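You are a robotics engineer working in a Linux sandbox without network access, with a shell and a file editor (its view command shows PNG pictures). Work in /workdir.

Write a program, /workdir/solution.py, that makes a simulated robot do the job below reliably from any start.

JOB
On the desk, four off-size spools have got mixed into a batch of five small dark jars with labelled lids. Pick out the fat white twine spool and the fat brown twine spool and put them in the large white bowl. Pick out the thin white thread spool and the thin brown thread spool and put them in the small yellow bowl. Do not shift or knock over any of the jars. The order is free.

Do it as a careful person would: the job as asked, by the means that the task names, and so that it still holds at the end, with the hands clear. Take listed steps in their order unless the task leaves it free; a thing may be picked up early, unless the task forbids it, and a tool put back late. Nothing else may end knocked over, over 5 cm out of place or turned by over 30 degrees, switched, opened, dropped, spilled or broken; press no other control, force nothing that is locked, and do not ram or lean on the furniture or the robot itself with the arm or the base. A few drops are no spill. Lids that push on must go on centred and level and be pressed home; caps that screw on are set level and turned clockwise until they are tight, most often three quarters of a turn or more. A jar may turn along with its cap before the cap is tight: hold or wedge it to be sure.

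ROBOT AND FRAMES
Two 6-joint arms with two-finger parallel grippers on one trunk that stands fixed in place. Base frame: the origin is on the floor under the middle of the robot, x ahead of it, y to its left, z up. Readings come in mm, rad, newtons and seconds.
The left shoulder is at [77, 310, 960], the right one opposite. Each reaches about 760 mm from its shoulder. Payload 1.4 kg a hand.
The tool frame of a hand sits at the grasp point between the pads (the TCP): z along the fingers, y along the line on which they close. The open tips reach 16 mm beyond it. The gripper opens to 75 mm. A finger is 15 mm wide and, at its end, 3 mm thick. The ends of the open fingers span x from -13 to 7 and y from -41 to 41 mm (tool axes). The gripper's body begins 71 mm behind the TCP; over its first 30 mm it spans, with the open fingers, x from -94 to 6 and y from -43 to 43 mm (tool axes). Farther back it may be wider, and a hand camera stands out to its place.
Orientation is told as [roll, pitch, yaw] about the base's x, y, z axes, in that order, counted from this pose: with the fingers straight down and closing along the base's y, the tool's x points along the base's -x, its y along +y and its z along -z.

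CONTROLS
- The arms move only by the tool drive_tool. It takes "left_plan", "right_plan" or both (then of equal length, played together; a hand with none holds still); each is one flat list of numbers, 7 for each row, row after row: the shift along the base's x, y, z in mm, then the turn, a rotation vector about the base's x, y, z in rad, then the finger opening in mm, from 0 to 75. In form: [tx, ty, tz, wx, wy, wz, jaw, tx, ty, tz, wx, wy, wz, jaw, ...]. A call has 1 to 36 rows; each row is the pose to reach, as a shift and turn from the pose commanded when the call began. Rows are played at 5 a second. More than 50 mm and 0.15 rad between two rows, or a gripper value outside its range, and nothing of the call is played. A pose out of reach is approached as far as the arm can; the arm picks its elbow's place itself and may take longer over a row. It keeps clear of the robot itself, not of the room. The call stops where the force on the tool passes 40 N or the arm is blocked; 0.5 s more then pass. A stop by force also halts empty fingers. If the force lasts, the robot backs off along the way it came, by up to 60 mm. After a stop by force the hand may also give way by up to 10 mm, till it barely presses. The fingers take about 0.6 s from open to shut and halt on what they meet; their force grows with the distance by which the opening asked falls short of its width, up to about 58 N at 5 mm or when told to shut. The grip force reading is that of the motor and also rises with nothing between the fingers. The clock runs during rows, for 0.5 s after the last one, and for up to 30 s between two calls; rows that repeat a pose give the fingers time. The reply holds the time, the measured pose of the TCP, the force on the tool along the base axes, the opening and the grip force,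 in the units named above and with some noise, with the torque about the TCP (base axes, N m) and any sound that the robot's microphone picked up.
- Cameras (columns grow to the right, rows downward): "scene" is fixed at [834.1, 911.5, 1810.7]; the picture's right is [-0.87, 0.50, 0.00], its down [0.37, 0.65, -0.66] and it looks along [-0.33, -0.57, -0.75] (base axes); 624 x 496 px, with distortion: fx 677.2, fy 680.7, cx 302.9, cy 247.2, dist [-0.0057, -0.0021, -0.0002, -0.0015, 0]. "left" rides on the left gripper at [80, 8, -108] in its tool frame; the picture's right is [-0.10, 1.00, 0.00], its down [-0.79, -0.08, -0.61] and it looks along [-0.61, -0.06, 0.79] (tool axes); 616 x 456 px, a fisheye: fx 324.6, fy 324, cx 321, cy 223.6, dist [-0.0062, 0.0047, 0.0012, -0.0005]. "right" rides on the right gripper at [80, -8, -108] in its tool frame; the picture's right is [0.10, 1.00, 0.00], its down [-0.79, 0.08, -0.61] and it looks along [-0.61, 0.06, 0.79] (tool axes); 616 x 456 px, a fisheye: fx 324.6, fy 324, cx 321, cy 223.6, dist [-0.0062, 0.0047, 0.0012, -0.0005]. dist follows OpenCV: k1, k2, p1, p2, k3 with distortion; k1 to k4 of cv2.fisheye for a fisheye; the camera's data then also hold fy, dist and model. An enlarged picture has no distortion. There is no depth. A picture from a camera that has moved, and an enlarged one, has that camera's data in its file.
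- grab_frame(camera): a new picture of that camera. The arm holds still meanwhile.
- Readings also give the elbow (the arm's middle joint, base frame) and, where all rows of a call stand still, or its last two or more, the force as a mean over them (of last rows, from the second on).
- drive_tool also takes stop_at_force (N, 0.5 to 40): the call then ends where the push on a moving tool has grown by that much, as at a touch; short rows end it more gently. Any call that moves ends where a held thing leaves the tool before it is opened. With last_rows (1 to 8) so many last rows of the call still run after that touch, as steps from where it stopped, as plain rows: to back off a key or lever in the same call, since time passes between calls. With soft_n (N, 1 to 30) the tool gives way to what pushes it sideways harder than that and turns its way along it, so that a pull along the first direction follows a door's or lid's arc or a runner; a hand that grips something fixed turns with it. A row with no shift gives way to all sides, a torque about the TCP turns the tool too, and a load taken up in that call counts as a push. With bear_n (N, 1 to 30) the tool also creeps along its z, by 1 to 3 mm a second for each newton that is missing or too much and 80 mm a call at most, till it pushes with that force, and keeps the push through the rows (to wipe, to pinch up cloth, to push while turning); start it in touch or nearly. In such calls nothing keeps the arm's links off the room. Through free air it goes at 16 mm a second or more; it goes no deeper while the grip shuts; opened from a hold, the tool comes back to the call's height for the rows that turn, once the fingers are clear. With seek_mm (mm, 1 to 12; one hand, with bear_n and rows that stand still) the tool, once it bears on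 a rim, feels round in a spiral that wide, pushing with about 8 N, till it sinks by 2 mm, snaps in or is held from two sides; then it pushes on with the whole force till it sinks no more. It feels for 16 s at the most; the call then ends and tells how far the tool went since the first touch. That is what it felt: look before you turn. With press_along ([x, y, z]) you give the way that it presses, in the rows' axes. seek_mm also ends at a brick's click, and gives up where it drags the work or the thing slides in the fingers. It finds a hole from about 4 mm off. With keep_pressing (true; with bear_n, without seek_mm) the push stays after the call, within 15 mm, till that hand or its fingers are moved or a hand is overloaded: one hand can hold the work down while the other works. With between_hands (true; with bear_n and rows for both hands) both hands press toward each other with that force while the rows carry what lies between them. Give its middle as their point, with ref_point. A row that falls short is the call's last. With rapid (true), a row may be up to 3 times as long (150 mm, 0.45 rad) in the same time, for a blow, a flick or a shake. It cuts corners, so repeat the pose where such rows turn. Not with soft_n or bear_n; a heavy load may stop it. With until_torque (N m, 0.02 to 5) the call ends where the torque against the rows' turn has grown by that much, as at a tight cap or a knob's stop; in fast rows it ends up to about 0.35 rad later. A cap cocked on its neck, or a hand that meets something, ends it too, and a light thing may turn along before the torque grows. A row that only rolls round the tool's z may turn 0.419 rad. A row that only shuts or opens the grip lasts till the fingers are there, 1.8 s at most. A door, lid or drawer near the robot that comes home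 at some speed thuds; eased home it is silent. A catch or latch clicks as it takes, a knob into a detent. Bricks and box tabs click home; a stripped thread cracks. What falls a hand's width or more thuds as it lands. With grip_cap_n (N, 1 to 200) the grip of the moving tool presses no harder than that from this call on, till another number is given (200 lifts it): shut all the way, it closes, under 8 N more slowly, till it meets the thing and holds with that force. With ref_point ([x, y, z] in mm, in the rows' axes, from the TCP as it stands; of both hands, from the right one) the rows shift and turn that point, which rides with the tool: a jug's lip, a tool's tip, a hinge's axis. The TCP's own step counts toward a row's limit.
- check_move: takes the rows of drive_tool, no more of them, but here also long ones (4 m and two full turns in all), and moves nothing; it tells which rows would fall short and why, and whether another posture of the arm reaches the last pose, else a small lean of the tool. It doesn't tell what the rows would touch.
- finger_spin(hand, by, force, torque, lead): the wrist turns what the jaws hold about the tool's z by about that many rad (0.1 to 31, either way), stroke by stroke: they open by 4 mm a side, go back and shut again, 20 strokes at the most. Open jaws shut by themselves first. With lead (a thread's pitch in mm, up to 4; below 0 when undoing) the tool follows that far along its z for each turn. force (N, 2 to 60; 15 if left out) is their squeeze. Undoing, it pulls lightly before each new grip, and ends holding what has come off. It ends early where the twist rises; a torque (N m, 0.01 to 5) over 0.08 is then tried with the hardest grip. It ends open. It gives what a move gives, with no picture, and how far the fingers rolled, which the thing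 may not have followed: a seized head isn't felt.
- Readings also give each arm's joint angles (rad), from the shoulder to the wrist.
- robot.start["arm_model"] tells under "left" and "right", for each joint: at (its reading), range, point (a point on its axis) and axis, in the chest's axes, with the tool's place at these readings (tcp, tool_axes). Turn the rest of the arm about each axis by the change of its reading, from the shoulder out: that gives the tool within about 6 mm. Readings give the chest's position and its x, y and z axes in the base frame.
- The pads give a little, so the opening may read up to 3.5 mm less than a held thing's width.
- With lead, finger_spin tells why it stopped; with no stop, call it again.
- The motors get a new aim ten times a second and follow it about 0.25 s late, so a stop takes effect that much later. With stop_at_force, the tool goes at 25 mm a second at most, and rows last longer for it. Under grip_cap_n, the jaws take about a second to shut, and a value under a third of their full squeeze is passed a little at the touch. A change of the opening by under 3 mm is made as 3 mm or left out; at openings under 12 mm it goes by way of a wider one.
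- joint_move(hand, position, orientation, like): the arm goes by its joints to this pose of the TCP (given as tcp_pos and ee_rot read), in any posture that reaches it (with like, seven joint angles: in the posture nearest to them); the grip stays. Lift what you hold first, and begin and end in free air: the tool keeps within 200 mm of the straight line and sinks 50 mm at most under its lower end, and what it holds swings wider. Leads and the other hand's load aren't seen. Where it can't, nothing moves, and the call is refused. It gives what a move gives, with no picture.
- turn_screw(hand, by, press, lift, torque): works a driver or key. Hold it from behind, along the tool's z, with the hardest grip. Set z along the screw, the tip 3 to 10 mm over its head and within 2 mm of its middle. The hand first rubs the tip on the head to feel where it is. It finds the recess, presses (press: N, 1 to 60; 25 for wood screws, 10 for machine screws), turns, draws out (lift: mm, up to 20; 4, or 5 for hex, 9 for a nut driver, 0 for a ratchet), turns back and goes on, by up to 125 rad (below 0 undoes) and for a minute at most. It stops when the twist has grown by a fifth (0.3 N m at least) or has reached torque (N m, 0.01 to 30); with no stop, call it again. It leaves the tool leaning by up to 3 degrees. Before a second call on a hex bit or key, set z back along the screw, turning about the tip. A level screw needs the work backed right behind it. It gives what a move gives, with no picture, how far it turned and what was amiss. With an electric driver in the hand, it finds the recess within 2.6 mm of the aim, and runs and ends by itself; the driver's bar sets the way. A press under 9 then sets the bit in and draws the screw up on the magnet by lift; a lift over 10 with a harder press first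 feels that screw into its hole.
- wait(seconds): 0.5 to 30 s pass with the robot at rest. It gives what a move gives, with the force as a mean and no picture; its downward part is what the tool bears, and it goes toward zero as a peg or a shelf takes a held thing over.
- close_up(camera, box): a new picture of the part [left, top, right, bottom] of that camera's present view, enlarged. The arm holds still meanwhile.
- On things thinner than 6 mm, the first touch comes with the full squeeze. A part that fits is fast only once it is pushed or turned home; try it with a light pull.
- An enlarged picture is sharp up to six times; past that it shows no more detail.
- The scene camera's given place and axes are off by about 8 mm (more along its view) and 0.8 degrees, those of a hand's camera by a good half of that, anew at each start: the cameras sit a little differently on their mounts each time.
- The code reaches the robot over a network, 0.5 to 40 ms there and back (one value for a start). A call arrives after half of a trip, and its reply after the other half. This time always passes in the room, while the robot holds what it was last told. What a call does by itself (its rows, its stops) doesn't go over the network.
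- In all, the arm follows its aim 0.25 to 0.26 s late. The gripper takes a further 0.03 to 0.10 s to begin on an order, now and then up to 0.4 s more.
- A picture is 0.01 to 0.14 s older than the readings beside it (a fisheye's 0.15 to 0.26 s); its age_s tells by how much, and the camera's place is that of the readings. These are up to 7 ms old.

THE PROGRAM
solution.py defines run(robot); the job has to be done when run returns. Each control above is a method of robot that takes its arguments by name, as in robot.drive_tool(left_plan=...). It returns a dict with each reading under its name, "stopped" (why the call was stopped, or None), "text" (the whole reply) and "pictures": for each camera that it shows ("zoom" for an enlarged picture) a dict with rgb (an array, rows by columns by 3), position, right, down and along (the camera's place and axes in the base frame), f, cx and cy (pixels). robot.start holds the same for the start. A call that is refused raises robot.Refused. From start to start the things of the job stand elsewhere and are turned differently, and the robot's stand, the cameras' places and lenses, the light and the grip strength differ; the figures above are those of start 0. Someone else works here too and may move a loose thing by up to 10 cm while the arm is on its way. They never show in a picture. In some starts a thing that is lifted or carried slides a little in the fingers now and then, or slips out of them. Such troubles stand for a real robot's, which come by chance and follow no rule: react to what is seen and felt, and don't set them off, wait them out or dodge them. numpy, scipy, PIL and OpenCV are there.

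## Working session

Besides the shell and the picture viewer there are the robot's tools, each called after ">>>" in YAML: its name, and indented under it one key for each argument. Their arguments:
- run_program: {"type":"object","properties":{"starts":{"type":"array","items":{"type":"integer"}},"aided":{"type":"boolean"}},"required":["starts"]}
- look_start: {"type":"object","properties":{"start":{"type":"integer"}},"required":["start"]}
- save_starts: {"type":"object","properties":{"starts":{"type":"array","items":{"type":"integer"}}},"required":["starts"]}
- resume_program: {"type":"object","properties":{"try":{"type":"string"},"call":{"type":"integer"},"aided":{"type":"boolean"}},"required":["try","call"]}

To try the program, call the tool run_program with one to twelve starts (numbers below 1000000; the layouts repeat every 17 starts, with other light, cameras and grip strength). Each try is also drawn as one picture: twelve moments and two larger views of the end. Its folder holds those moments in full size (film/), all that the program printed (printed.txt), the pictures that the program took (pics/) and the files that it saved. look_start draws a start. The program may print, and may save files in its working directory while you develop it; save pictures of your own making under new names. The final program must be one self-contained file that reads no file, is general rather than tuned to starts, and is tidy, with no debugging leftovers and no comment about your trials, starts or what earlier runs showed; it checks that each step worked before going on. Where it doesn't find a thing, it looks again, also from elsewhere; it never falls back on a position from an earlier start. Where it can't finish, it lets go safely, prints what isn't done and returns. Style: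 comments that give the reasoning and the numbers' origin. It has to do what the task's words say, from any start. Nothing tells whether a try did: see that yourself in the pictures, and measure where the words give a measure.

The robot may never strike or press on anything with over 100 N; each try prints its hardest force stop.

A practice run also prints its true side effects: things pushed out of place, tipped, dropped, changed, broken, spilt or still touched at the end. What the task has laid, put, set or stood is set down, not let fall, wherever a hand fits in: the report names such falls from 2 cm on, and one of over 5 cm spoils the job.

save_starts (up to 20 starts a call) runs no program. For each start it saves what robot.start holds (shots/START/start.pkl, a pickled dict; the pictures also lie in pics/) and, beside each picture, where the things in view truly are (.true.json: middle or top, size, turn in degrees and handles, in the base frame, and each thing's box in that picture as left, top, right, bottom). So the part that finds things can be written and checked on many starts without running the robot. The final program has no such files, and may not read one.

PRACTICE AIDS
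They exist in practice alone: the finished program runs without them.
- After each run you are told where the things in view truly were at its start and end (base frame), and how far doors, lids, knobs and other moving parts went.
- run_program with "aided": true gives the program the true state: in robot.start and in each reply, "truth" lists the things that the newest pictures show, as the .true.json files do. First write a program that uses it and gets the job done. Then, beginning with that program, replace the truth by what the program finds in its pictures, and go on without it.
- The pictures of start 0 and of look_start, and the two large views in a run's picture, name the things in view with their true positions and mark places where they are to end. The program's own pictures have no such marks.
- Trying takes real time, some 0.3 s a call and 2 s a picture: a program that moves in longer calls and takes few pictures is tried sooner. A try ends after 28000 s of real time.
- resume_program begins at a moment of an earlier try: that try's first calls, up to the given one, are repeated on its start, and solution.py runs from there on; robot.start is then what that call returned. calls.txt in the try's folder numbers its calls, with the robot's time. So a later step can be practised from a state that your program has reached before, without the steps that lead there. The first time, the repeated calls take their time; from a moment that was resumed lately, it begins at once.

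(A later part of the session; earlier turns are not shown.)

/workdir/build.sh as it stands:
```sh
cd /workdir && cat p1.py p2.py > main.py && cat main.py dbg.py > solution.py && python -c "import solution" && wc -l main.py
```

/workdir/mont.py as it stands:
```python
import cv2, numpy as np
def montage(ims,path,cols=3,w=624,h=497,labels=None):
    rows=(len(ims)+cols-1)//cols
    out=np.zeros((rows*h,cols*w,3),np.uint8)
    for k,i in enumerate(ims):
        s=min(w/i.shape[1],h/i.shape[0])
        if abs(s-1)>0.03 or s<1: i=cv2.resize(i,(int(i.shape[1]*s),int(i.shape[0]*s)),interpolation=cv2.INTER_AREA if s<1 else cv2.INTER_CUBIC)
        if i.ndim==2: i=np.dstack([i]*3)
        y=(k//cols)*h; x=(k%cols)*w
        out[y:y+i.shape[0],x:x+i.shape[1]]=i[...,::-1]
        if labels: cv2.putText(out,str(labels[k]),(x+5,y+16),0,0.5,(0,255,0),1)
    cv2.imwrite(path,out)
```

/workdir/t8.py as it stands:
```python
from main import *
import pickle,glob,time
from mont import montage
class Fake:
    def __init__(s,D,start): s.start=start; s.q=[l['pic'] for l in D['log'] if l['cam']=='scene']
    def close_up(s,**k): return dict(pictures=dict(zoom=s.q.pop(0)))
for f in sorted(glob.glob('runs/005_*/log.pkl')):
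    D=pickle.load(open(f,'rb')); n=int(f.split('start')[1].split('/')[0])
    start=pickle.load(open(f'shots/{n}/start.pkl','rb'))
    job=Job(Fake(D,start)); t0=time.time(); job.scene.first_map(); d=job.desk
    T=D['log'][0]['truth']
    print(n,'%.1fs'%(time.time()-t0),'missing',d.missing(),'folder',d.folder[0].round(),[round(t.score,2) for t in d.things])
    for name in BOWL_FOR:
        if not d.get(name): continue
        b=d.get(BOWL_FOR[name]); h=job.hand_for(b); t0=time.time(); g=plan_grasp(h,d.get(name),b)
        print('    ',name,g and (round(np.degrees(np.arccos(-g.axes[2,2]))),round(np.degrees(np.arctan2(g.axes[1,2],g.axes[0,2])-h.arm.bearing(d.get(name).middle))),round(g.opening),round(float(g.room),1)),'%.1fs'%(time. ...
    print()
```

```bash
cd /workdir && sed -n 400,783p p2.py; echo ------; cat dbg.py; cat v.sh v2.sh
```

```text
            self.move(self.position + missing * UP, pace=pace)

    def travel(self, position, axes):
        self.rise(TRAVEL_Z)
        self.move(position, axes)

    def park(self):
        """Beside the robot's shoulder the hand is clear of the desk, the other arm and the scene camera's view."""
        place = self.arm.points[0] * (1, 1, 0) + (170, 180 * self.sign, 1010)
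        if self.load is None and np.linalg.norm(place - self.position) > 40:
            self.travel(place, tool_axes(.8 * self.sign, 0.))

    def overlook(self, yaw, distance=440):
        """Go to where the camera overlooks the desk in this direction."""
        self.travel(self.arm.points[0] * (1, 1, 0) + distance * heading(yaw) + 960 * UP, tool_axes(yaw, .26))

    def picture(self):
        """A new picture, with its camera's pose in the tool frame."""
        view = View(self.robot.grab_frame(camera=self.side)['pictures'][self.side])
        view.eye, view.axes = self.mount
        return view

    def calibrate(self, yaw):
        """Find the camera's true place on the hand (it is up to 20 mm off) from the outline of the fingers.

        The median of three pictures is taken, as a dark background can mislead one of them.
        """
        self.move(opening=WIDE)
        spread, eyes = np.array([6, 4, 6, 0, 0, 0]) + 1e-6, []
        for direction in np.linspace(0, yaw, 3):
            self.overlook(direction)
            view, outline = self.picture(), finger_outline(self.width)
            view.align(outline, view.eye, spread)
            view.refine(lambda: (outline, None), [], np.diag(spread ** 2), view.eye)
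            eyes.append(view.eye)
        self.mount, self.calibrated = (np.median(eyes, 0), self.mount[1]), True

    def follow_load(self, view):
        """Find the held spool in the picture: between flat pads it can slide, and pivot about the tool's y.

        Its top lies in the hand's shade and its outline hardly shows a small pivot, so only the
        edges count, and a change has to fit clearly better than the pose that is known.
        """
        shifts = np.insert(grid((-24, -24, 25, 25), 1.5).reshape(-1, 2), 1, 0, 1)
        load, cover, best = self.load, view.cover([]), .15
        for pivot in (0, -.4, .4, -.6, .6, -.8, .8, -1., 1.):
            axis = turn([0, pivot, 0]) @ load.axis
            score = view.edge_score(load.shape, load.middle + shifts, axis + 0 * shifts, cover, 1.5)[0]
            score -= .008 * np.minimum(np.linalg.norm(shifts, axis=1), 13) + (.07 if pivot else 0)
            if score.max() > best:
                best, self.load = score.max(), Thing(load.name, load.middle + shifts[score.argmax()], axis)
                self.load.score = best

    def look(self):
        """Take a picture and correct the hand's pose and the map by it. Tells whether it fitted."""
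        if self.way == 0:
            return True
        view = self.picture()
        view.blind[int(view.centre[1] + .32 * view.f[1]):] = 1      # the gripper's body
        if self.load is not None:
            self.follow_load(view)
            view.paint(view.blind, self.load.hull(), 1)
        for finger in finger_points(self.width):
            view.paint(view.blind, finger, 1)
        view.blind = cv2.dilate(view.blind, np.ones((5, 5)))
        view.eye, view.axes = self.position + self.axes @ view.eye, self.axes @ view.axes
        # The readings' error changes by about 3 mm and 0.01 rad in a short move, and more in a long one.
        # Before the first look the map's own error adds to it.
        near = np.repeat(np.minimum([3 + .02 * self.way, .01 + .0001 * self.way], [10, .03]), 3)
        far = np.array([16, 20, 8, .05, .05, .05])
        if not self.desk.update(view, self.position, [near, far] if self.way < np.inf else [far]):
            return False
        axes = view.axes @ self.mount[1].T
        self.shift = view.eye - axes @ self.mount[0] - self.read_position
        self.twist, self.way = self.read_axes.T @ axes, 0.
        return True

    def must_look(self):
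        if not self.look():
            raise Setback(f'the {self.side} camera does not show what the map holds')

    def descend(self, aim, tolerance):
        """Come down from above onto the pose that aim() gives from the newest map, looking at each stage.

        Above the gate, where the hand would pass over everything near, it is free to line up. It goes on
        only while it is within `tolerance` along the line on which the fingers close, and 4 mm the other way.
        Returns how much higher than the aim it has stopped.
        """
        for _ in range(16):
            self.must_look()
            position, axes = aim()
            error = position - self.position
            across, ahead = abs(error @ axes[:, 1]), abs(error @ np.cross(axes[:, 1], UP))
            lined_up = across < tolerance and ahead < 4 and np.linalg.norm(turn_between(self.axes, axes)) < .07
            # A lead far beyond the friction's means that the hand or its load rests on something.
            resting = self.lead < -FRICTION - 8
            if (lined_up or self.load is not None) and (-10 if resting else -5.5) < error[2] < 7:
                return 0. if resting else -error[2]
            if resting:
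                raise Setback(f'the {self.side} hand has met something on its way down')
            gate = Relief(self.desk, self.desk.things).lowest(position, spun(axes, self.body()), 12) + 8
            height = self.position[2]
            if height > gate + 9 or lined_up:
                floor = position[2] if lined_up and height < gate + 9 else max(gate, position[2])
                height += (floor - height) / np.ceil(abs(floor - height) / 32 + 1e-6)
            elif max(across, ahead) > 8:
                self.rise(gate + 10)
                height = self.position[2]
            self.move(np.r_[position[:2], height], axes, pace=10)
        raise Setback(f'the {self.side} hand does not come to rest where it should')


# ---------------------------------------------------------------------------------------------
# The job

TILTS = np.radians(np.arange(10, 59, 4))        # a leaning hand reaches farther; 28 degrees give the best view
RELEASE = 16.                                   # the fingers open by this much to let go
Grasp = namedtuple('Grasp', 'offset axes opening room merit')       # offset: from the spool's middle to the TCP


def plan_grasp(hand, spool, bowl):
    """The reachable grasp from above with the most room round the fingers, or None."""
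    desk = hand.desk
    swing, tilt = (a.ravel() for a in np.meshgrid(np.radians(np.arange(-90, 91, 6)), TILTS))
    axes = tool_axes(hand.arm.bearing(spool.middle) + swing, tilt)
    # A standing spool is held 10 mm above its middle, so that the pads lie along half its wall.
    # On a lying one the fingertips, 17 mm below the TCP, must stay off the ground.
    offset = UP * (10 if spool.upright else max(21 - spool.shape.radius, 0))
    position = np.tile(spool.middle + offset, (len(axes), 1))
    skew = abs(axes[:, :, 1] @ spool.axis)
    usable = ((skew < .12) | (skew > .995)) & hand.reaches(position, axes, TRAVEL_Z)
    if bowl is not None:        # the spool stays level only if the hand leans as much at the bowl
        yaw = hand.arm.bearing(bowl.middle)
        there = np.tile(bowl.middle + 30 * heading(yaw) + 25 * UP, (len(axes), 1))
        usable &= hand.reaches(there, tool_axes(yaw, tilt), TRAVEL_Z)
    relief, best = Relief(desk, desk.others(spool)), (-np.inf, None)
    for i in np.flatnonzero(usable):
        span = spool.span(axes[i, :, 1])
        for opening in np.minimum(span + np.array([10, 14, 18, 24]), WIDE):
            room = min(relief.room(position[i], spun(axes[i], hand_points(opening))), (opening - span) / 2)
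            merit = 12 * np.log(room + 2) - 3 * abs(swing[i]) - 6 * abs(tilt[i] - .5)
            if room >= 1.5 and merit > best[0]:
                best = merit, Grasp(offset, axes[i], opening, room, merit)
    return best[1]


def plan_rest(hand, spots, wish, margin):
    """The hand's pose for setting its spool down: level, near `wish`, and a margin clear of other things."""
    relief, load = Relief(hand.desk, hand.desk.things), hand.load
    standing = abs((hand.axes @ load.axis)[2]) > .7
    opened = hand_points(min(hand.width + RELEASE, WIDE))
    ground = hand.desk.heights(spots, [thing for thing in hand.desk.things if thing.is_bowl]).min()
    options = []
    for swing in np.radians(np.arange(-75, 76, 15)):
        for tilt in TILTS:
            axes = tool_axes(hand.arm.bearing(wish) + swing, tilt)
            rise = min(abs((axes @ load.axis)[2]), 1)
            lean = np.arccos(rise) if standing else np.arcsin(rise)
            points = spun(axes, load.hull())
            position = np.insert(spots - (axes @ load.middle)[:2], 2, 0, 1)
            position[:, 2] = relief.lowest(position, points, 0)
            # Within the margin a bowl's slope rises by less than 25 mm; more than that is another thing.
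            foot = relief.lowest(position, points, margin) + points[:, 2].min() - ground
            cost = np.linalg.norm(spots - wish[:2], axis=1) + .5 * foot + 300 * (foot > 25) + 80 * lean + 4 * abs(swing)
            best = np.argsort(cost)[:15]
            room = np.minimum(relief.room(position[best], spun(axes, opened)), 6)
            options += [(cost[i] - 2 * gap, position[i], axes) for i, gap in zip(best, room) if gap >= 0][:3]
    if options:
        _, position, axes = (np.array(field) for field in zip(*sorted(options, key=lambda option: option[0])))
        for i in np.flatnonzero(hand.reaches(position, axes, TRAVEL_Z - 20)):
            return position[i], axes[i]
    raise Setback(f'no place for the {load.name} is within reach')


def plan_way(hand, position, axes):
    """A corner for the way to `position`, and the height for it: as low as can be, and wide of the jars."""
    desk, start, body = hand.desk, hand.position, hand.body()
    relief = Relief(desk, desk.things)
    corners = np.insert(grid(square(start, 150), 25).reshape(-1, 2), 2, TRAVEL_Z - 20, 1)
    corners = corners[(corners[:, 0] > AREA[0] + 90) & hand.reaches(corners, np.tile(hand.axes, (len(corners), 1, 1)))]
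    jars = np.array([thing.middle[:2] for thing in desk.things if thing.name == 'jar']).reshape(-1, 2)
    options = []
    for corner in [start, *corners]:
        first, second = np.linspace(start, corner, 10), np.linspace(corner, position, 30)
        turns = turn(np.outer(np.linspace(0, 1, 30), turn_between(hand.axes, axes))) @ hand.axes
        height = max(relief.lowest(first, spun(hand.axes, body), 15).max(),
                     relief.lowest(second, spun(turns, body), 24).max()) + 10
        way = np.vstack([first, second])[:, :2]
        length = np.linalg.norm(np.diff(way, axis=0), axis=1)
        near_jars = np.exp(-(np.linalg.norm(way[1:, None] - jars, axis=2) / 60) ** 2).sum(1)
        options.append((height + length @ (.1 + near_jars), corner, height))
    return min(options, key=lambda option: option[0])[1:]


class Job:
    def __init__(self, robot):
        self.robot, self.desk = robot, Desk()
        self.hands = [Hand(robot, side, self.desk) for side in ('left', 'right')]
        self.scene = SceneCamera(robot, self.desk)
        self.tries = dict.fromkeys(BOWL_FOR, 0)
        self.in_doubt = False           # whether the map needs a new survey

    def use(self, hand):
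        """Make way for this hand, and have it find its bearings if it comes from afar."""
        for other in self.hands:
            if other is not hand:
                other.park()
        if hand.way > 400:
            yaw = hand.arm.bearing(self.desk.folder[0])
            if not hand.calibrated:
                hand.calibrate(yaw)
            for distance in (440, 380, 470):
                hand.overlook(yaw, distance)
                if hand.look():
                    return
            raise Setback(f'the {hand.side} camera does not show what the map holds')

    def hand_for(self, bowl):
        return min(self.hands, key=lambda hand: np.linalg.norm((bowl.middle - hand.arm.points[0])[:2]))

    def survey(self):
        """Look over the desk with the arms out of the way, and seek what is missing from other sides."""
        desk = self.desk
        for hand in self.hands:
            hand.park()
        if desk.folder is None:
            self.scene.first_map()
        else:
            self.scene.look(desk.folder[0], 165)
            for bowl in filter(None, map(desk.get, BOWLS)):
                self.scene.look(bowl.middle, 150)
        for hand in self.hands:
            for yaw, distance in ((-.6, 440), (-.9, 400), (-.3, 400), (.1, 400)):
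                if desk.missing():
                    self.use(hand)
                    hand.overlook(hand.sign * yaw, distance)
                    hand.look()
        desk.upset.update(set(desk.missing()) & set(BOWL_FOR))

    def pick(self, hand, spool, grasp):
        desk, planned = self.desk, spool.middle

        def aim():
            if is_gone(spool):
                desk.forget(spool.name)
                raise Setback(f'the {spool.name} is not where it was')
            position = spool.middle + grasp.offset
            room = Relief(desk, desk.others(spool)).room(position, spun(grasp.axes, hand_points(grasp.opening)))
            if np.linalg.norm(spool.middle - planned) > 15 or room < min(grasp.room - 3, 4.5):
                raise Setback(f'the {spool.name} or a neighbour has been moved')
            return position, grasp.axes

        hand.rise(TRAVEL_Z)
        hand.move(np.r_[spool.middle[:2], TRAVEL_Z], grasp.axes, grasp.opening)
        hand.descend(aim, np.clip(grasp.room / 3, 1.5, 3))
        hand.move(opening=0, grip_cap_n=GRIP_N)
        # The pads give by up to 3.5 mm, and thread lies 3 mm thinner than its flanges.
        if not -8 < hand.width - spool.span(hand.axes[:, 1]) < 4:
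            hand.move(opening=grasp.opening)
            raise Setback(f'the fingers have missed the {spool.name}')
        hand.load = Thing(spool.name, (spool.middle - hand.position) @ hand.axes * (1, 0, 1), spool.axis @ hand.axes)
        desk.things, desk.held = desk.others(spool), spool.name

    def carry(self, hand, position, axes):
        corner, height = plan_way(hand, position, axes)
        hand.rise(height, pace=12)
        for place, attitude in ((corner, hand.axes), (position, axes)):
            if place is position or np.linalg.norm((place - hand.position)[:2]) > 15:
                hand.move(np.r_[place[:2], hand.position[2]], attitude, pace=20)

    def set_down(self, hand, plan, anchor):
        """Bring the held spool to the pose that plan() gives, keeping to the thing `anchor`, and let it go there."""
        position, axes = plan()
        for _ in range(3):
            self.carry(hand, position, axes)
            hand.must_look()
            position, axes = plan()
            if np.linalg.norm((position - hand.position)[:2]) < 20:
                break
        spot, planned, held = position + axes @ hand.load.middle - anchor.middle, anchor.middle, hand.load

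        def aim():
            goal = anchor.middle + spot - axes @ hand.load.middle
            goal[2] = Relief(self.desk, self.desk.things).lowest(goal, spun(axes, hand.load.hull()), 0)
            if np.linalg.norm(anchor.middle - planned) > 15 or goal[2] > position[2] + 20:
                raise Setback(f'things have moved where the {held.name} is to go')
            if hand.load.axis @ held.axis < np.cos(.25):
                raise Setback(f'the {held.name} has turned in the fingers')
            return goal, axes

        self.let_go(hand, hand.descend(aim, 3))

    def let_go(self, hand, gap):
        """Lower the spool by the gap that is left and a hair more (a real push would slide the bowl), open and rise."""
        desk = self.desk
        if gap > -1:
            hand.move(hand.position - (gap + 2) * UP, pace=10)
        spool = Thing(hand.load.name, hand.position + hand.axes @ hand.load.middle, hand.axes @ hand.load.axis)
        spool.slack = desk.slack_of(spool)
        desk.things, desk.held, hand.load = desk.things + [spool], None, None
        desk.upset.add(spool.name)
        hand.move(opening=min(hand.width + RELEASE, WIDE))
        hand.rise(hand.position[2] + 60, pace=12)

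    def put_in_bowl(self, hand, bowl):
        def plan():
            # The first spool goes to the far side, which leaves the near side to the second.
            empty = not any(self.desk.bowl_round(thing) is bowl for thing in self.desk.things)
            wish = bowl.middle + empty * hand.load.shape.radius * heading(hand.arm.bearing(bowl.middle))
            spots = grid(square(bowl.middle, bowl.shape.radius), bowl.shape.radius / 24).reshape(-1, 2)
            spots = spots[np.linalg.norm(spots - bowl.middle[:2], axis=1) < .55 * bowl.shape.radius]
            return plan_rest(hand, spots, wish, 9)

        self.set_down(hand, plan, bowl)
        hand.must_look()

    def put_on_folder(self, hand, wish):
        spots = grid(square(self.desk.folder[0], 200), 10).reshape(-1, 2)
        spots = spots[self.desk.within_folder(spots) > 40]
        anchor = min(self.desk.things, key=lambda thing: np.linalg.norm(thing.middle - wish))
        self.set_down(hand, lambda: plan_rest(hand, spots, wish, 24), anchor)

    def sort(self, name):
        """Take a spool to its bowl; if only the other hand can get at it, that one first brings it nearer."""
        spool, bowl = self.desk.get(name), self.desk.get(BOWL_FOR[name])
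        hand = self.hand_for(bowl)
        self.use(hand)
        grasp = plan_grasp(hand, spool, bowl)
        if grasp is not None:
            self.pick(hand, spool, grasp)
            self.put_in_bowl(hand, bowl)
            return
        helper = next(other for other in self.hands if other is not hand)
        self.use(helper)
        grasp = plan_grasp(helper, spool, None)
        if grasp is None:
            raise Setback(f'there is no way to grip the {name}')
        self.pick(helper, spool, grasp)
        self.put_on_folder(helper, np.array([AREA[0] + 130, 0, FOLDER_Z]))

    def left_to_do(self):
        return [name for name in BOWL_FOR if not self.desk.is_done(name)]

    def urgency(self, name):
        """The twine goes first, being taller and more in the way, and of each kind the nearer. A spool
        that has been tried twice waits for the others."""
        arm = self.hand_for(self.desk.get(BOWL_FOR[name])).arm
        return self.tries[name] // 2, 'thread' in name, np.linalg.norm(self.desk.get(name).middle - arm.points[0])

    def step(self):
        """Do the next thing that the map calls for. Tells whether the job has been seen to be done."""
        desk = self.desk
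        if self.in_doubt or desk.missing():
            self.survey()
        self.in_doubt = False
        holder = next((hand for hand in self.hands if hand.load is not None), None)
        ready = [name for name in self.left_to_do() if desk.get(name) and desk.get(BOWL_FOR[name])]
        if holder and holder is self.hand_for(desk.get(BOWL_FOR[desk.held])):
            self.put_in_bowl(holder, desk.get(BOWL_FOR[desk.held]))
        elif holder:
            self.put_on_folder(holder, holder.position)
        elif ready:
            name = min(ready, key=self.urgency)
            self.tries[name] += 1
            self.sort(name)
        else:
            self.survey()
            return not self.left_to_do()
        return False

    def work(self):
        for _ in range(16):         # five steps do the job when nothing goes wrong
            try:
                if self.step():
                    return
            except (Setback, self.robot.Refused) as setback:
                print(f'Looking again, as {setback}.')
                self.in_doubt = any(0 < hand.way < 200 for hand in self.hands)


def run(robot):
    job = Job(robot)
    job.work()
    print('not done:', job.left_to_do())
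------


# ======================= DEV ONLY =======================
import pickle, time, traceback
LOG = []; VERB = []; STATE = dict(truth=None, t=0)
def say(*a): VERB.append(' '.join(str(x) for x in a))
def r1(x): return np.round(np.asarray(x, float), 1).tolist()
class Spy:
    def __init__(s, robot): s._r = robot; s.start = robot.start; s.Refused = robot.Refused; s.n = 0
    def __getattr__(s, k):
        f = getattr(s._r, k)
        def g(**kw):
            t0 = time.time(); r = f(**kw); STATE[k] = STATE.get(k, 0) + time.time() - t0; s.n += 1; STATE['n'] = s.n
            if r.get('pictures'): STATE['pic'] = list(r['pictures'].values())[0]; STATE['truth'] = r.get('truth')
            STATE['reply'] = r
            return r
        return g
def snap(things): return [(t.name, t.middle.copy(), t.axis.copy(), t.score) for t in things]
_update = Desk.update
def update(self, view, pivot, spreads):
    before = snap(self.things); pose = view.eye.copy(), view.axes.copy(); t0 = time.process_time()
    ok = _update(self, view, pivot, spreads)
    LOG.append(dict(n=STATE['n'], pic=STATE['pic'], truth=STATE['truth'], before=before, after=snap(self.things), pose0=pose, pose=(view.eye, view.axes), ok=ok,
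                    blind=view.blind.copy(), pivot=pivot, spreads=spreads, folder=self.folder, upset=set(self.upset), held=self.held, slack=[t.slack.copy() for t in self.things]))
    ch = [(a[0], r1(b[1] - a[1])) for a, b in zip(before, snap(self.things)) if np.linalg.norm(a[1] - b[1]) > 5] + [('NEW', b[0], r1(b[1]), r1(b[2])) for b in snap(self.things)[len(before):]]
    say(f'  #{STATE["n"]} L{len(LOG)-1} look ok={ok} cam', r1(view.eye - pose[0]), r1(np.degrees(turn_between(pose[1], view.axes))), ' '.join(f'{"".join(w[0] for w in t.name.split()[:1])}{t.name.split()[1][:2] if " " in t.name else ""}{t.score*100:.0f}' for t in self.things), ch or '', f'{time.process_time()-t0:.1f}s')
    return ok
Desk.update = update
_look = Hand.look
def look(self):
    if self.way == 0: return True
    ok = _look(self)
    LOG[-1].update(side=self.side, position=self.position, axes=self.axes, width=self.width, mount=self.mount, load=self.load and snap([self.load])[0])
    if self.load:
        m = self.position + self.axes @ self.load.middle; a = self.axes @ self.load.axis
        T = [t for t in STATE['truth'] or [] if 'spool' in t['name'] and np.linalg.norm(t['centre'] - m) < 40]
        say('     load', r1(self.load.middle), np.round(self.load.axis, 2), round(self.load.score, 2), 'at', r1(m), 'tilt', r1(np.degrees(np.arccos(a[2]))), 'TRUE', [(t['centre'], t['tilt']) for t in T])
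    return ok
Hand.look = look
_move = Hand.move
def move(self, position=None, axes=None, opening=None, **kw):
    p0 = self.position
    try: _move(self, position, axes, opening, **kw)
    finally:
        say(f'  #{STATE["n"]} {self.side[0]} move', '' if position is None else f'by {r1(position-p0)} to {r1(position)} err {r1(self.position-position)}', '' if axes is None else f'rot {r1(np.degrees(turn_between(axes,self.axes)))}', 'lead', r1(self.lead), 'w', self.width, 'F', r1(STATE['reply'].get(self.side+'_force', 0)), STATE['reply'].get('stopped') or '', [l for l in STATE['reply'].get('text', '').split('\n') if 'sound' in l.lower() or 'heard' in l.lower()] or '')
Hand.move = move
_pg = plan_grasp
def plan_grasp(hand, spool, bowl):
    t0 = time.process_time(); g = _pg(hand, spool, bowl)
    say('GRASP', spool.name, r1(spool.middle), np.round(spool.axis, 2), g and ('tilt', r1(np.degrees(np.arccos(-g.axes[2, 2]))), 'yaw', r1(np.degrees(np.arctan2(g.axes[1, 2], g.axes[0, 2]))), 'bearing', r1(np.degrees(hand.arm.bearing(spool.middle))), 'open', r1(g.opening), 'room', r1(g.room)), f'{time.process_time()-t0:.1f}s')
    return g
_pr = plan_rest
def plan_rest(hand, spots, wish, margin):
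    t0 = time.process_time(); p, a = _pr(hand, spots, wish, margin)
    say('REST', r1(p + a @ hand.load.middle), 'wish', r1(wish), 'tilt', r1(np.degrees(np.arccos(-a[2, 2]))), 'yaw', r1(np.degrees(np.arctan2(a[1, 2], a[0, 2]))), f'{time.process_time()-t0:.1f}s')
    return p, a
_si = Setback.__init__
def si(self, *a): say('SETBACK', *a); Exception.__init__(self, *a)
Setback.__init__ = si
_run = run
_lg = Job.let_go
def let_go(self, hand, gap):
    say('LETGO gap', r1(gap)); _lg(self, hand, gap)
Job.let_go = let_go
def run(robot):
    spy = Spy(robot); t0 = time.time()
    try: _run(spy)
    except Exception: print(traceback.format_exc()[-500:]); say(traceback.format_exc())
    finally:
        print(f'calls {spy.n} looks {len(LOG)} real {time.time()-t0:.0f}s cpu {time.process_time():.0f}s', {k: round(STATE.get(k, 0)) for k in ('drive_tool', 'grab_frame', 'close_up')})
        open('verbose.txt', 'w').write('\n'.join(VERB) + '\n')
        pickle.dump(LOG, open('looks.pkl', 'wb'))
#!/bin/bash
# v.sh run from to : short verbose
sed -n "${2},${3}p" runs/$1*/verbose.txt | sed -E 's/ F \[[^]]*\]//; s/ rot \[[^]]*\]//; s/ ok=True//; s/ [a-z]+-?[0-9] / /g; s/ [a-z]+-?[0-9] / /g; s/, /,/g; s/ +/ /g' | cut -c1-190
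#!/bin/bash
grep -E "GRASP|REST|LETGO|SETBACK|load|NEW|\[\('|ok=False" runs/$1*/verbose.txt | sed -E 's/ look ok=True cam \[[^]]*\] \[[^]]*\]//; s/ [a-z]+-?[0-9]+ / /g; s/ [a-z]+-?[0-9]+ / /g; s/, /,/g; s/ +/ /g; s/\.0([],])/\1/g; s/ spool//g' | sed -n "${2:-1},${3:-200}p" | cut -c1-150
```

```bash
cd /workdir && ./build.sh && time python t8.py 2>&1 | tail -25
```

```text
1219 main.py
0 6.2s missing [] folder [632. -13.] [np.float64(0.82), np.float64(0.76), np.float64(0.77), np.float64(0.7), np.float64(0.7), np.float64(0.61), np.float64(0.59), np.float64(0.58), np.float64(0.57), np.float64(0.52), np.float64(0.51)]
     white twine spool (38, -6, 73, 12.0) 0.7s     brown twine spool (38, 0, 73, 12.0) 0.6s     white thread spool (26, 0, 51, 12.0) 0.7s     brown thread spool (38, 60, 51, 10.5) 0.7s
11 4.3s missing [] folder [634. -82.] [np.float64(0.65), np.float64(0.56), np.float64(0.6), np.float64(0.54), np.float64(0.53), np.float64(0.52), np.float64(0.51), np.float64(0.5), np.float64(0.49), np.float64(0.44), np.float64(0.41)]
     white twine spool (30, 0, 73, 12.0) 0.9s     brown twine spool (30, 0, 73, 12.0) 0.6s     white thread spool (30, 0, 51, 12.0) 0.8s     brown thread spool (30, 0, 51, 12.0) 1.0s
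13 4.9s missing [] folder [623.  58.] [np.float64(0.58), np.float64(0.5), np.float64(0.65), np.float64(0.62), np.float64(0.59), np.float64(0.58), np.float64(0.53), np.float64(0.5), np.float64(0.48), np.float64(0.47), np.float64(0.47)]
     white twine spool (30, -30, 73, 12.0) 0.9s     brown twine spool (30, -18, 73, 10.5) 0.9s     white thread spool (54, 0, 45, 9.0) 0.4s     brown thread spool None 0.9s
14 7.0s missing [] folder [678. -16.] [np.float64(0.75), np.float64(0.52), np.float64(0.8), np.float64(0.79), np.float64(0.64), np.float64(0.64), np.float64(0.64), np.float64(0.59), np.float64(0.59), np.float64(0.57), np.float64(0.56)]
     white twine spool (30, 0, 73, 12.0) 0.8s     brown twine spool (38, 0, 73, 12.0) 0.5s     white thread spool (34, 0, 51, 12.0) 0.6s     brown thread spool (30, 0, 51, 12.0) 0.8s
16 6.9s missing [] folder [646.  -3.] [np.float64(0.83), np.float64(0.72), np.float64(0.78), np.float64(0.75), np.float64(0.74), np.float64(0.73), np.float64(0.58), np.float64(0.58), np.float64(0.56), np.float64(0.54), np.float64(0.53)]
     white twine spool (30, 0, 73, 12.0) 1.0s     brown twine spool (30, 0, 73, 12.0) 0.7s     white thread spool None 0.7s     brown thread spool (30, -18, 51, 12.0) 0.9s
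3 5.3s missing [] folder [632. -74.] [np.float64(0.75), np.float64(0.7), np.float64(0.72), np.float64(0.67), np.float64(0.66), np.float64(0.65), np.float64(0.58), np.float64(0.55), np.float64(0.51), np.float64(0.49), np.float64(0.48)]
     white twine spool (30, -30, 73, 12.0) 0.9s     brown twine spool (30, -24, 73, 12.0) 0.7s     white thread spool (30, 0, 51, 12.0) 0.8s     brown thread spool (30, 42, 51, 12.0) 1.1s
4 5.1s missing [] folder [695. -35.] [np.float64(0.71), np.float64(0.69), np.float64(0.67), np.float64(0.64), np.float64(0.64), np.float64(0.61), np.float64(0.52), np.float64(0.5), np.float64(0.51), np.float64(0.5), np.float64(0.49)]
     white twine spool (30, 0, 73, 12.0) 0.7s     brown twine spool (42, -12, 73, 12.0) 0.5s     white thread spool (34, 0, 53, 12.0) 0.6s     brown thread spool (30, 30, 51, 12.0) 0.8s
9 6.7s missing [] folder [629. -20.] [np.float64(0.67), np.float64(0.6), np.float64(0.71), np.float64(0.59), np.float64(0.62), np.float64(0.57), np.float64(0.57), np.float64(0.56), np.float64(0.53), np.float64(0.51), np.float64(0.51)]
     white twine spool (30, 0, 73, 12.0) 1.0s     brown twine spool (30, 0, 73, 12.0) 0.7s     white thread spool (30, 0, 51, 12.0) 0.8s     brown thread spool (30, -6, 51, 12.0) 1.1s
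real	1m11.529s
user	1m11.248s
sys	0m0.964s
```

>>> run_program:
  starts: [13,12]
  aided: true

```text
start 13: the program ran to its end; ended at 284 s after 141 calls; force stops 0; side effects: none; picture: runs/009_start13/film.png
truly, at the start (base frame, mm): twine spool middle [501.0, 110.0, 822.0], turned 0.0 degrees; bowl middle [604.0, 333.0, 786.0], turned -92.0 degrees; twine spool middle [510.0, 35.0, 822.0], turned 0.0 degrees; thread spool middle [556.0, -62.0, 817.0], turned 122.0 degrees; glazed bowl middle [449.0, -254.0, 786.0], turned -94.0 degrees; thread spool middle [634.0, 46.0, 817.0], turned 160.0 degrees; sequin jar middle [573.0, 24.0, 816.0], turned -17.0 degrees; sequin jar middle [610.0, 115.0, 816.0], turned 0.0 degrees; pocket folder middle [630.0, 0.0, 776.0], turned -91.0 degrees; sequin jar middle [660.0, -70.0, 816.0], turned 0.0 degrees; pocket folder middle [635.0, 25.0, 788.0], turned -83.0 degrees; pocket folder middle [640.0, 15.0, 782.0], turned -87.0 degrees; pocket folder middle [640.0, -5.0, 770.0], turned -85.0 degrees
truly, at the end (base frame, mm): twine spool middle [626.0, 339.0, 798.0], turned 51.0 degrees; bowl middle [604.0, 333.0, 786.0], turned -92.0 degrees; twine spool middle [578.0, 319.0, 801.0], turned 34.0 degrees; thread spool middle [464.0, -252.0, 793.0], turned 109.0 degrees; glazed bowl middle [449.0, -254.0, 786.0], turned -94.0 degrees; thread spool middle [436.0, -258.0, 795.0], turned 158.0 degrees; sequin jar middle [573.0, 24.0, 816.0], turned -17.0 degrees; floor lamp power button middle [564.0, -510.0, 985.0], slid to -0.0 (shut 0.0, open 2.0); floor lamp neck middle [548.0, -501.0, 1210.0], turned to -0.0 degrees (shut -100.0, open 0.0)
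truly, parts that move: floor lamp power button slides from 0 (shut) to 2 (open) mm: -0 at the start, -0 to -0 on the way, -0 at the end; floor lamp neck turns from -100 (shut) to 0 (open) degrees: -0 at the start, -0 to -0 on the way, -0 at the end
not done: []
calls 141 looks 50 real 859s cpu 128s {'drive_tool': 669, 'grab_frame': 44, 'close_up': 20}

start 12: the program ran to its end; ended at 309 s after 146 calls; force stops 0; side effects: none; picture: runs/009_start12/film.png
truly, at the start (base frame, mm): twine spool middle [501.0, 10.0, 822.0], turned 0.0 degrees; bowl middle [554.0, 183.0, 786.0], turned -101.0 degrees; twine spool middle [604.0, -67.0, 822.0], turned -108.0 degrees; thread spool middle [512.0, -144.0, 817.0], turned 95.0 degrees; glazed bowl middle [524.0, -359.0, 786.0], turned 81.0 degrees; thread spool middle [597.0, -175.0, 817.0], turned -161.0 degrees; sequin jar middle [747.0, -51.0, 816.0], turned -169.0 degrees; sequin jar middle [610.0, 15.0, 816.0], turned 0.0 degrees; pocket folder middle [630.0, -100.0, 776.0], turned -91.0 degrees; sequin jar middle [660.0, -170.0, 816.0], turned 0.0 degrees; pocket folder middle [635.0, -75.0, 788.0], turned -83.0 degrees; pocket folder middle [640.0, -85.0, 782.0], turned -87.0 degrees; pocket folder middle [640.0, -105.0, 770.0], turned -85.0 degrees; pocket folder middle [645.0, -115.0, 764.0], turned -93.0 degrees; bead jar middle [690.0, -80.0, 816.0], turned 0.0 degrees
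truly, at the end (base frame, mm): twine spool middle [576.0, 180.0, 798.0], turned 23.0 degrees; bowl middle [554.0, 183.0, 786.0], turned -101.0 degrees; twine spool middle [527.0, 196.0, 801.0], turned -69.0 degrees; thread spool middle [536.0, -363.0, 793.0], turned 67.0 degrees; glazed bowl middle [524.0, -359.0, 786.0], turned 81.0 degrees; thread spool middle [511.0, -354.0, 793.0], turned -176.0 degrees; sequin jar middle [747.0, -51.0, 816.0], turned -169.0 degrees; floor lamp power button middle [564.0, -610.0, 985.0], slid to -0.0 (shut 0.0, open 2.0); floor lamp neck middle [548.0, -601.0, 1210.0], turned to -0.0 degrees (shut -100.0, open 0.0)
truly, parts that move: floor lamp power button slides from 0 (shut) to 2 (open) mm: -0 at the start, -0 to -0 on the way, -0 at the end; floor lamp neck turns from -100 (shut) to 0 (open) degrees: -0 at the start, -0 to -0 on the way, -0 at the end
Looking again, as the white twine spool or a neighbour has been moved.
not done: []
calls 146 looks 52 real 918s cpu 147s {'drive_tool': 709, 'grab_frame': 47, 'close_up': 18}
```

```bash
cd /workdir && ./v2.sh 009_start12; echo; ./v2.sh 009_start13
```

```text
GRASP white twine [507.3,12.7,822] [-0. 0. 1.] ('tilt',30,'yaw',-32.7,'bearing',-32.7,'open',73,'room',12.0) 0.9s
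 #15 L1 wtw76 bth61 [('brown thread',[16.8,24.8,31])] 1.5s
 #17 L2 wtw65 bth58 [('white twine',[25.8,-74.4,0])] 1.6s
SETBACK the white twine or a neighbour has been moved
GRASP white twine [532.7,-61.8,822] [ 0. -0. 1.] ('tilt',34,'yaw',-37.4,'bearing',-37.4,'open',73,'room',12.0) 0.6s
 #20 L3 wtw69 bth67 [('white thread',[10.8,26.5,31])] 1.5s
REST [579.6,181.1,800.2] wish [579.9,179.5,786] tilt 34.0 yaw -13.1 0.7s
 load [8.6,0,11.1] [-0.57 0. -0.82] 0.35 at [576.3,174.5,869.4] tilt 0.9 TRUE [([573,171,869],1)]
REST [579.9,182.5,800.2] wish [580.3,181,786] tilt 34.0 yaw -12.9 0.7s
 load [8.6,0,11.1] [-0.57 0. -0.82] 0.32 at [579.7,182,841] tilt 0.6 TRUE [([576,178,840],1)]
 load [8.6,0,11.1] [-0.57 0. -0.82] 0.32 at [580.1,183.8,815.4] tilt 0.3 TRUE [([579,180,814],1)]
 load [8.6,0,11.1] [-0.57 0. -0.82] 0.39 at [578.4,184.8,799.6] tilt 0.9 TRUE [([577,180,799],2)]
LETGO gap -0.7
GRASP brown twine [608.9,-62.7,822] [0. 0. 1.] ('tilt',50,'yaw',-51.5,'bearing',-33.5,'open',73,'room',12.0) 0.3s
REST [525.5,207.1,804] wish [556.8,187.5,786] tilt 50.0 yaw -12.8 0.7s
 load [4.2,0,6.8] [-0.76 0. -0.65] 0.31 at [521.4,198.2,879] tilt 1.2 TRUE [([517,194,879],1)]
REST [522.1,203.5,805] wish [557.4,187.9,786] tilt 50.0 yaw -12.7 0.7s
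 load [4.2,0,6.8] [-0.76 0. -0.65] 0.33 at [524.2,203.3,879.4] tilt 1.7 TRUE [([520,199,879],1)]
 load [4.2,0,6.8] [-0.76 0. -0.65] 0.33 at [522.6,204.6,869.5] tilt 0.7 TRUE [([518,200,869],0)]
 load [4.2,0,6.8] [-0.76 0. -0.65] 0.33 at [523.8,204,848.9] tilt 0.7 TRUE [([518,200,849],0)]
 load [4.2,0,6.8] [-0.76 0. -0.65] 0.35 at [522.6,204.9,827.4] tilt 0.2 TRUE [([518,200,827],0)]
 load [4.2,0,6.8] [-0.76 0. -0.65] 0.35 at [525,204.4,805.9] tilt 0.8 TRUE [([520,199,806],1)]
LETGO gap 1.7
 #77 L26 j29 j41 [('brown twine',[2.5,-1.3,-4.4])] 9.9s
GRASP brown thread [518.2,-141.2,817] [0. 0. 1.] ('tilt',30,'yaw',19.1,'bearing',19.1,'open',50.6,'room',12.0) 1.1s
REST [543.9,-356.6,792.8] wish [544.7,-355.6,785.5] tilt 30.0 yaw -6.6 0.7s
 load [4.2,0,8.1] [-0.51 -0.01 -0.86] 0.22 at [546.8,-346.2,861.8] tilt 0.6 TRUE [([536,-351,861],1)]
REST [544.1,-356.9,793.2] wish [544.9,-355.9,785.5] tilt 30.0 yaw -6.6 0.7s
 load [4.2,0,8.1] [-0.51 -0.01 -0.86] 0.25 at [547.2,-358.3,837.3] tilt 0.7 TRUE [([537,-363,837],1)]
 load [4.2,0,8.1] [-0.51 -0.01 -0.86] 0.27 at [542.3,-359.5,806.4] tilt 0.4 TRUE [([532,-363,806],0)]
 load [4.2,0,8.1] [-0.51 -0.01 -0.86] 0.18 at [543.6,-359.4,793.2] tilt 0.9 TRUE [([535,-363,793],0)]
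LETGO gap 0.3
GRASP white thread [604.2,-169.1,817] [-0. 0. 1.] ('tilt',30,'yaw',13.5,'bearing',13.5,'open',50.6,'room',12.0) 0.8s
REST [509.1,-349.9,797.8] wish [531.5,-354.9,785.5] tilt 30.0 yaw -6.6 0.7s
 load [2.2,0,6] [-0.5 -0. -0.87] 0.24 at [512.5,-341.3,865.4] tilt 0.3 TRUE [([503,-345,865],1)]
REST [509,-347.5,798.2] wish [531.4,-355,785.5] tilt 30.0 yaw -6.7 0.7s
 load [2.2,0,6] [-0.5 -0. -0.87] 0.27 at [511.3,-348,857.5] tilt 1.1 TRUE [([502,-352,858],1)]
 load [2.2,0,6] [-0.5 -0. -0.87] 0.32 at [509.6,-348.7,831.7] tilt 0.7 TRUE [([500,-352,832],1)]
 load [2.2,0,6] [-0.5 -0. -0.87] 0.21 at [508.9,-348.8,815.3] tilt 0.7 TRUE [([535,-363,793],0),([500,-353,815],1)]
 load [2.2,0,6] [-0.5 -0. -0.87] 0.21 at [510.4,-349.4,800.9] tilt 0.5 TRUE [([535,-363,793],0),([501,-353,801],0)]
LETGO gap 2.8

 #12 L0 bth0 j42 [('yellow bowl',[-1.3,-5.9,0])] 0.9s
GRASP white twine [492.8,140.5,822] [-0. -0. 1.] ('tilt',34,'yaw',-44.2,'bearing',-20.2,'open',73,'room',12.0) 0.8s
REST [618.6,364.7,800.2] wish [619.5,363.6,786] tilt 34.0 yaw 6.5 0.7s
 load [3.2,0,8] [-0.56 -0.01 -0.83] 0.32 at [620,357.1,868.7] tilt 1.7 TRUE [([627,329,868],2)]
REST [618.7,365.1,800.2] wish [619.6,364,786] tilt 34.0 yaw 6.5 0.7s
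 load [3.2,0,8] [-0.56 -0.01 -0.83] 0.29 at [619.9,366.5,840.5] tilt 0.6 TRUE [([627,339,840],0)]
 load [3.2,0,8] [-0.56 -0.01 -0.83] 0.33 at [617.1,366.7,812.2] tilt 0.4 TRUE [([625,339,811],1)]
 load [3.2,0,8] [-0.56 -0.01 -0.83] 0.32 at [618,367.1,801.4] tilt 0.6 TRUE [([626,339,801],1)]
LETGO gap 1.3
GRASP brown twine [500.1,66.4,822] [0. 0. 1.] ('tilt',30,'yaw',-28,'bearing',-28,'open',73,'room',12.0) 0.7s
 #38 L10 j52 j58 [('brown thread',[-3.3,41.4,31]),('jar',[-3.7,20,15.5])] 2.8s
REST [564.1,345.7,803.4] wish [595.5,361.3,786] tilt 30.0 yaw 6.5 0.7s
 load [3.3,0,7.3] [-0.5 -0.01 -0.87] 0.28 at [570.7,341.6,886.4] tilt 1.4 TRUE [([577,312,886],1)]
REST [564.2,346,803.4] wish [595.5,361.6,786] tilt 30.0 yaw 6.6 0.7s
 load [3.3,0,7.3] [-0.5 -0.01 -0.87] 0.32 at [565,346.4,871.4] tilt 0.5 TRUE [([572,317,871],0)]
 load [3.3,0,7.3] [-0.5 -0.01 -0.87] 0.31 at [564.3,348.3,849.6] tilt 0.5 TRUE [([572,319,849],0)]
 load [3.3,0,7.3] [-0.5 -0.01 -0.87] 0.3 at [564.8,349,826.1] tilt 0.5 TRUE [([572,319,825],0)]
 load [4.8,0,5.8] [-0.5 -0.01 -0.87] 0.26 at [563.7,347.2,806.3] tilt 0.7 TRUE [([573,318,805],0)]
LETGO gap 3.0
GRASP brown thread [543.7,-30.2,817] [0. 0. 1.] ('tilt',30,'yaw',29.1,'bearing',29.1,'open',50.6,'room',12.0) 0.7s
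REST [447.6,-214.5,792.8] wish [448.1,-214.1,785.5] tilt 30.0 yaw 12.5 0.7s
 load [1.2,0,4.8] [-0.5 0. -0.87] 0.28 at [446.7,-207,855.8] tilt 0.8 TRUE [([459,-243,855],1)]
REST [447.7,-215.3,792.7] wish [448.2,-214.9,785.5] tilt 30.0 yaw 12.3 0.6s
 load [1.2,0,4.8] [-0.5 0. -0.87] 0.3 at [449.5,-216.1,838.7] tilt 1.4 TRUE [([462,-252,838],2)]
 load [1.2,0,4.8] [-0.5 0. -0.87] 0.26 at [445.8,-217.9,824.8] tilt 0.7 TRUE [([462,-252,823],1)]
 load [1.2,0,4.8] [-0.5 0. -0.87] 0.21 at [446.6,-217.5,804.1] tilt 0.3 TRUE [([463,-251,803],0)]
 load [1.2,0,4.8] [-0.5 0. -0.87] 0.21 at [447.3,-217.7,796.3] tilt 1.5 TRUE [([466,-251,797],1)]
LETGO gap 3.5
GRASP white thread [623.6,78.8,817] [-0. -0. 1.] ('tilt',54,'yaw',15.9,'bearing',33.9,'open',50.6,'room',10.5) 0.3s
REST [412.5,-226.4,798.3] wish [434.9,-218.9,785.5] tilt 54.0 yaw 12.2 0.6s
 load [4.9,0,4.7] [-0.81 0.01 -0.59] 0.2 at [407.4,-223.1,870.7] tilt 2.0 TRUE []
REST [413,-226.2,797.9] wish [435.4,-218.7,785.5] tilt 54.0 yaw 12.2 0.7s
 load [4.9,0,4.7] [-0.81 0.01 -0.59] 0.19 at [410.3,-225.1,853.9] tilt 0.1 TRUE []
 load [1.9,0,7.7] [-0.81 0.01 -0.59] 0.2 at [421.7,-226.6,830] tilt 0.7 TRUE [([437,-261,829],1)]
 load [1.9,0,7.7] [-0.81 0.01 -0.59] 0.19 at [414.3,-226.8,873.2] tilt 0.9 TRUE [([430,-262,872],0)]
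 load [1.9,0,7.7] [-0.81 0.01 -0.59] 0.19 at [414.5,-226.9,858.3] tilt 1.1 TRUE [([430,-262,858],1)]
 load [1.9,0,7.7] [-0.81 0.01 -0.59] 0.2 at [413.6,-226.4,826.8] tilt 0.1 TRUE [([429,-261,826],0)]
 load [1.9,0,7.7] [-0.81 0.01 -0.59] 0.2 at [413.6,-226.3,798.1] tilt 0.4 TRUE [([430,-261,799],0)]
LETGO gap 0.0
 #141 L49 j0 wtw0 [('brown thread',[0.3,16,8.9])] 5.1s
```

View /workdir/runs/009_start12/film.png

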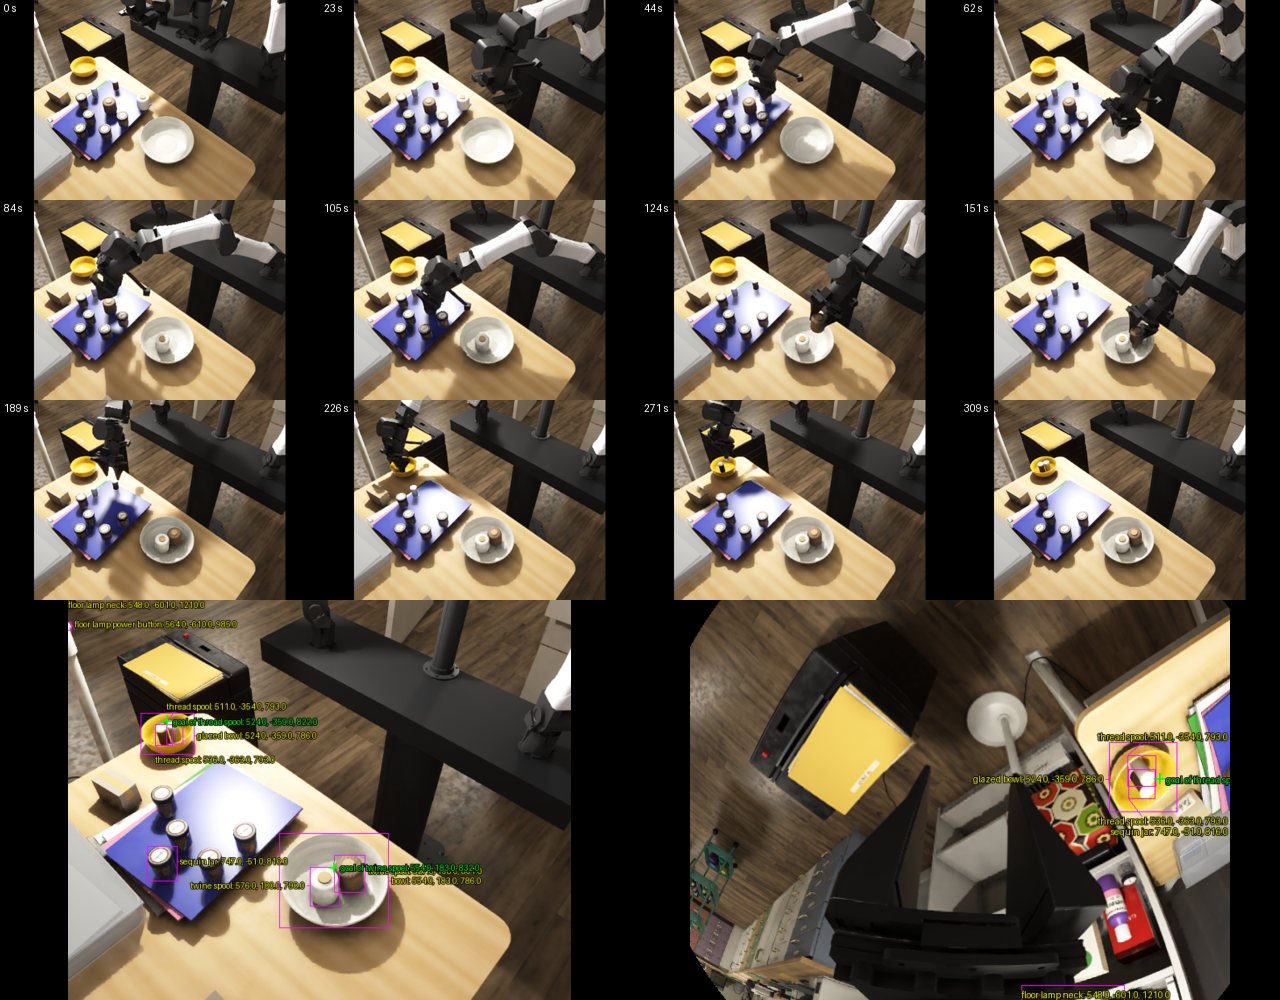

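```bash
cd /workdir && for r in 009_start12 009_start13; do grep -A4 LETGO runs/$r/verbose.txt | grep look | sed -E 's/ cam \[[^]]*\] \[[^]]*\]//' | cut -c1-150; tail -n 4 runs/$r/verbose.txt | grep look | sed -E 's/ cam \[[^]]*\] \[[^]]*\]//'| cut -c1-150; done; cat show.py
```

```text
  #43 L12 look ok=True wbo69 ybo0 j31 j43 j22 j31 bth0 j44 wth36 btw40 wtw70  0.6s
  #77 L26 look ok=True wbo71 ybo0 j44 j29 j26 j44 bth30 j41 wth33 wtw19 btw50 [('brown twine spool', [2.5, -1.3, -4.4])] 9.9s
  #113 L37 look ok=True wbo0 ybo79 j42 j0 j0 j30 j33 wth65 wtw0 btw0 bth64  1.3s
  #141 L48 look ok=True wbo0 ybo66 j45 j0 j25 j27 j31 wtw0 btw0 bth50 wth5  3.3s
  #144 L49 look ok=True wbo52 ybo41 j67 j72 j72 j58 j46 wtw64 btw17 bth44 wth2  4.8s
  #145 L50 look ok=True wbo76 ybo0 j0 j68 j73 j0 j0 wtw65 btw56 bth0 wth0  1.7s
  #146 L51 look ok=True wbo0 ybo76 j67 j0 j0 j0 j0 wtw0 btw0 bth51 wth5  4.2s
  #35 L9 look ok=True ybo0 wbo69 bth0 j0 btw0 wth0 j14 j0 j49 j4 wtw66  0.4s
  #63 L20 look ok=True ybo0 wbo76 bth0 j0 wth44 j46 j0 j56 j44 wtw48 btw46  0.6s
  #101 L32 look ok=True ybo65 wbo34 j0 wth41 j21 j32 j29 j31 wtw20 btw19 bth43  1.4s
  #136 L46 look ok=True ybo56 wbo22 j43 j48 j25 j58 j43 wtw24 btw29 bth19 wth6  4.6s
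  #139 L47 look ok=True ybo16 wbo33 j59 j55 j61 j50 j57 wtw0 btw0 bth0 wth0  5.7s
  #140 L48 look ok=True ybo0 wbo71 j0 j0 j0 j49 j57 wtw70 btw58 bth0 wth0  1.0s
  #141 L49 look ok=True ybo78 wbo0 j0 j0 j44 j0 j0 wtw0 btw0 bth41 wth0 [('brown thread spool', [0.3, 16.0, 8.9])] 5.1s
import sys,pickle,glob
from main import *
from mont import montage
def overlay(l,k=1.5,crop=None,truth=False):
    v=View(l['pic']); v.eye,v.axes=l['pose']
    im=cv2.resize(l['pic']['rgb'],None,fx=k,fy=k,interpolation=cv2.INTER_CUBIC); im=(255*(im/255.)**.75).astype(np.uint8)
    T=[(Thing(n,m,a),(0,255,0) if s>SURE else (255,160,0) if s>FAIR else (255,0,0)) for n,m,a,s in l['after']]
    if l.get('load'):
        n,m,a,s=l['load']; T.append((Thing(n,l['position']+l['axes']@m,l['axes']@a),(255,0,255)))
    for t,c in T:
        e=t.edges(v.eye)
        for u in v.project(e.place[e.shown]):
            if abs(u).max()<2000: cv2.circle(im,tuple(int(x) for x in (u+.5)*k),1,c,-1)
    b=cv2.resize(l['blind'],im.shape[1::-1],interpolation=cv2.INTER_NEAREST)
    cv2.drawContours(im,cv2.findContours(b,cv2.RETR_LIST,cv2.CHAIN_APPROX_NONE)[0],-1,(0,200,255),1)
    if crop: im=im[int(crop[1]*k):int(crop[3]*k),int(crop[0]*k):int(crop[2]*k)]
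    return im
if __name__=='__main__':
    run=glob.glob(f'runs/{sys.argv[1]}*')[0]; L=pickle.load(open(run+'/looks.pkl','rb'))
    ids=[int(x) for x in sys.argv[2].split(',')]
    crop=eval(sys.argv[3]) if len(sys.argv)>3 else None
    cols=min(len(ids),3 if len(ids)>4 else 2); w=1500//cols
    H,W=L[ids[0]]['blind'].shape; cw,ch=(crop[2]-crop[0],crop[3]-crop[1]) if crop else (W,H)
    ims=[overlay(L[i],w/cw,crop) for i in ids]
    montage(ims,'tmp/m.png',cols,w,int(w*ch/cw)+1,[f'L{i}' for i in ids])
```

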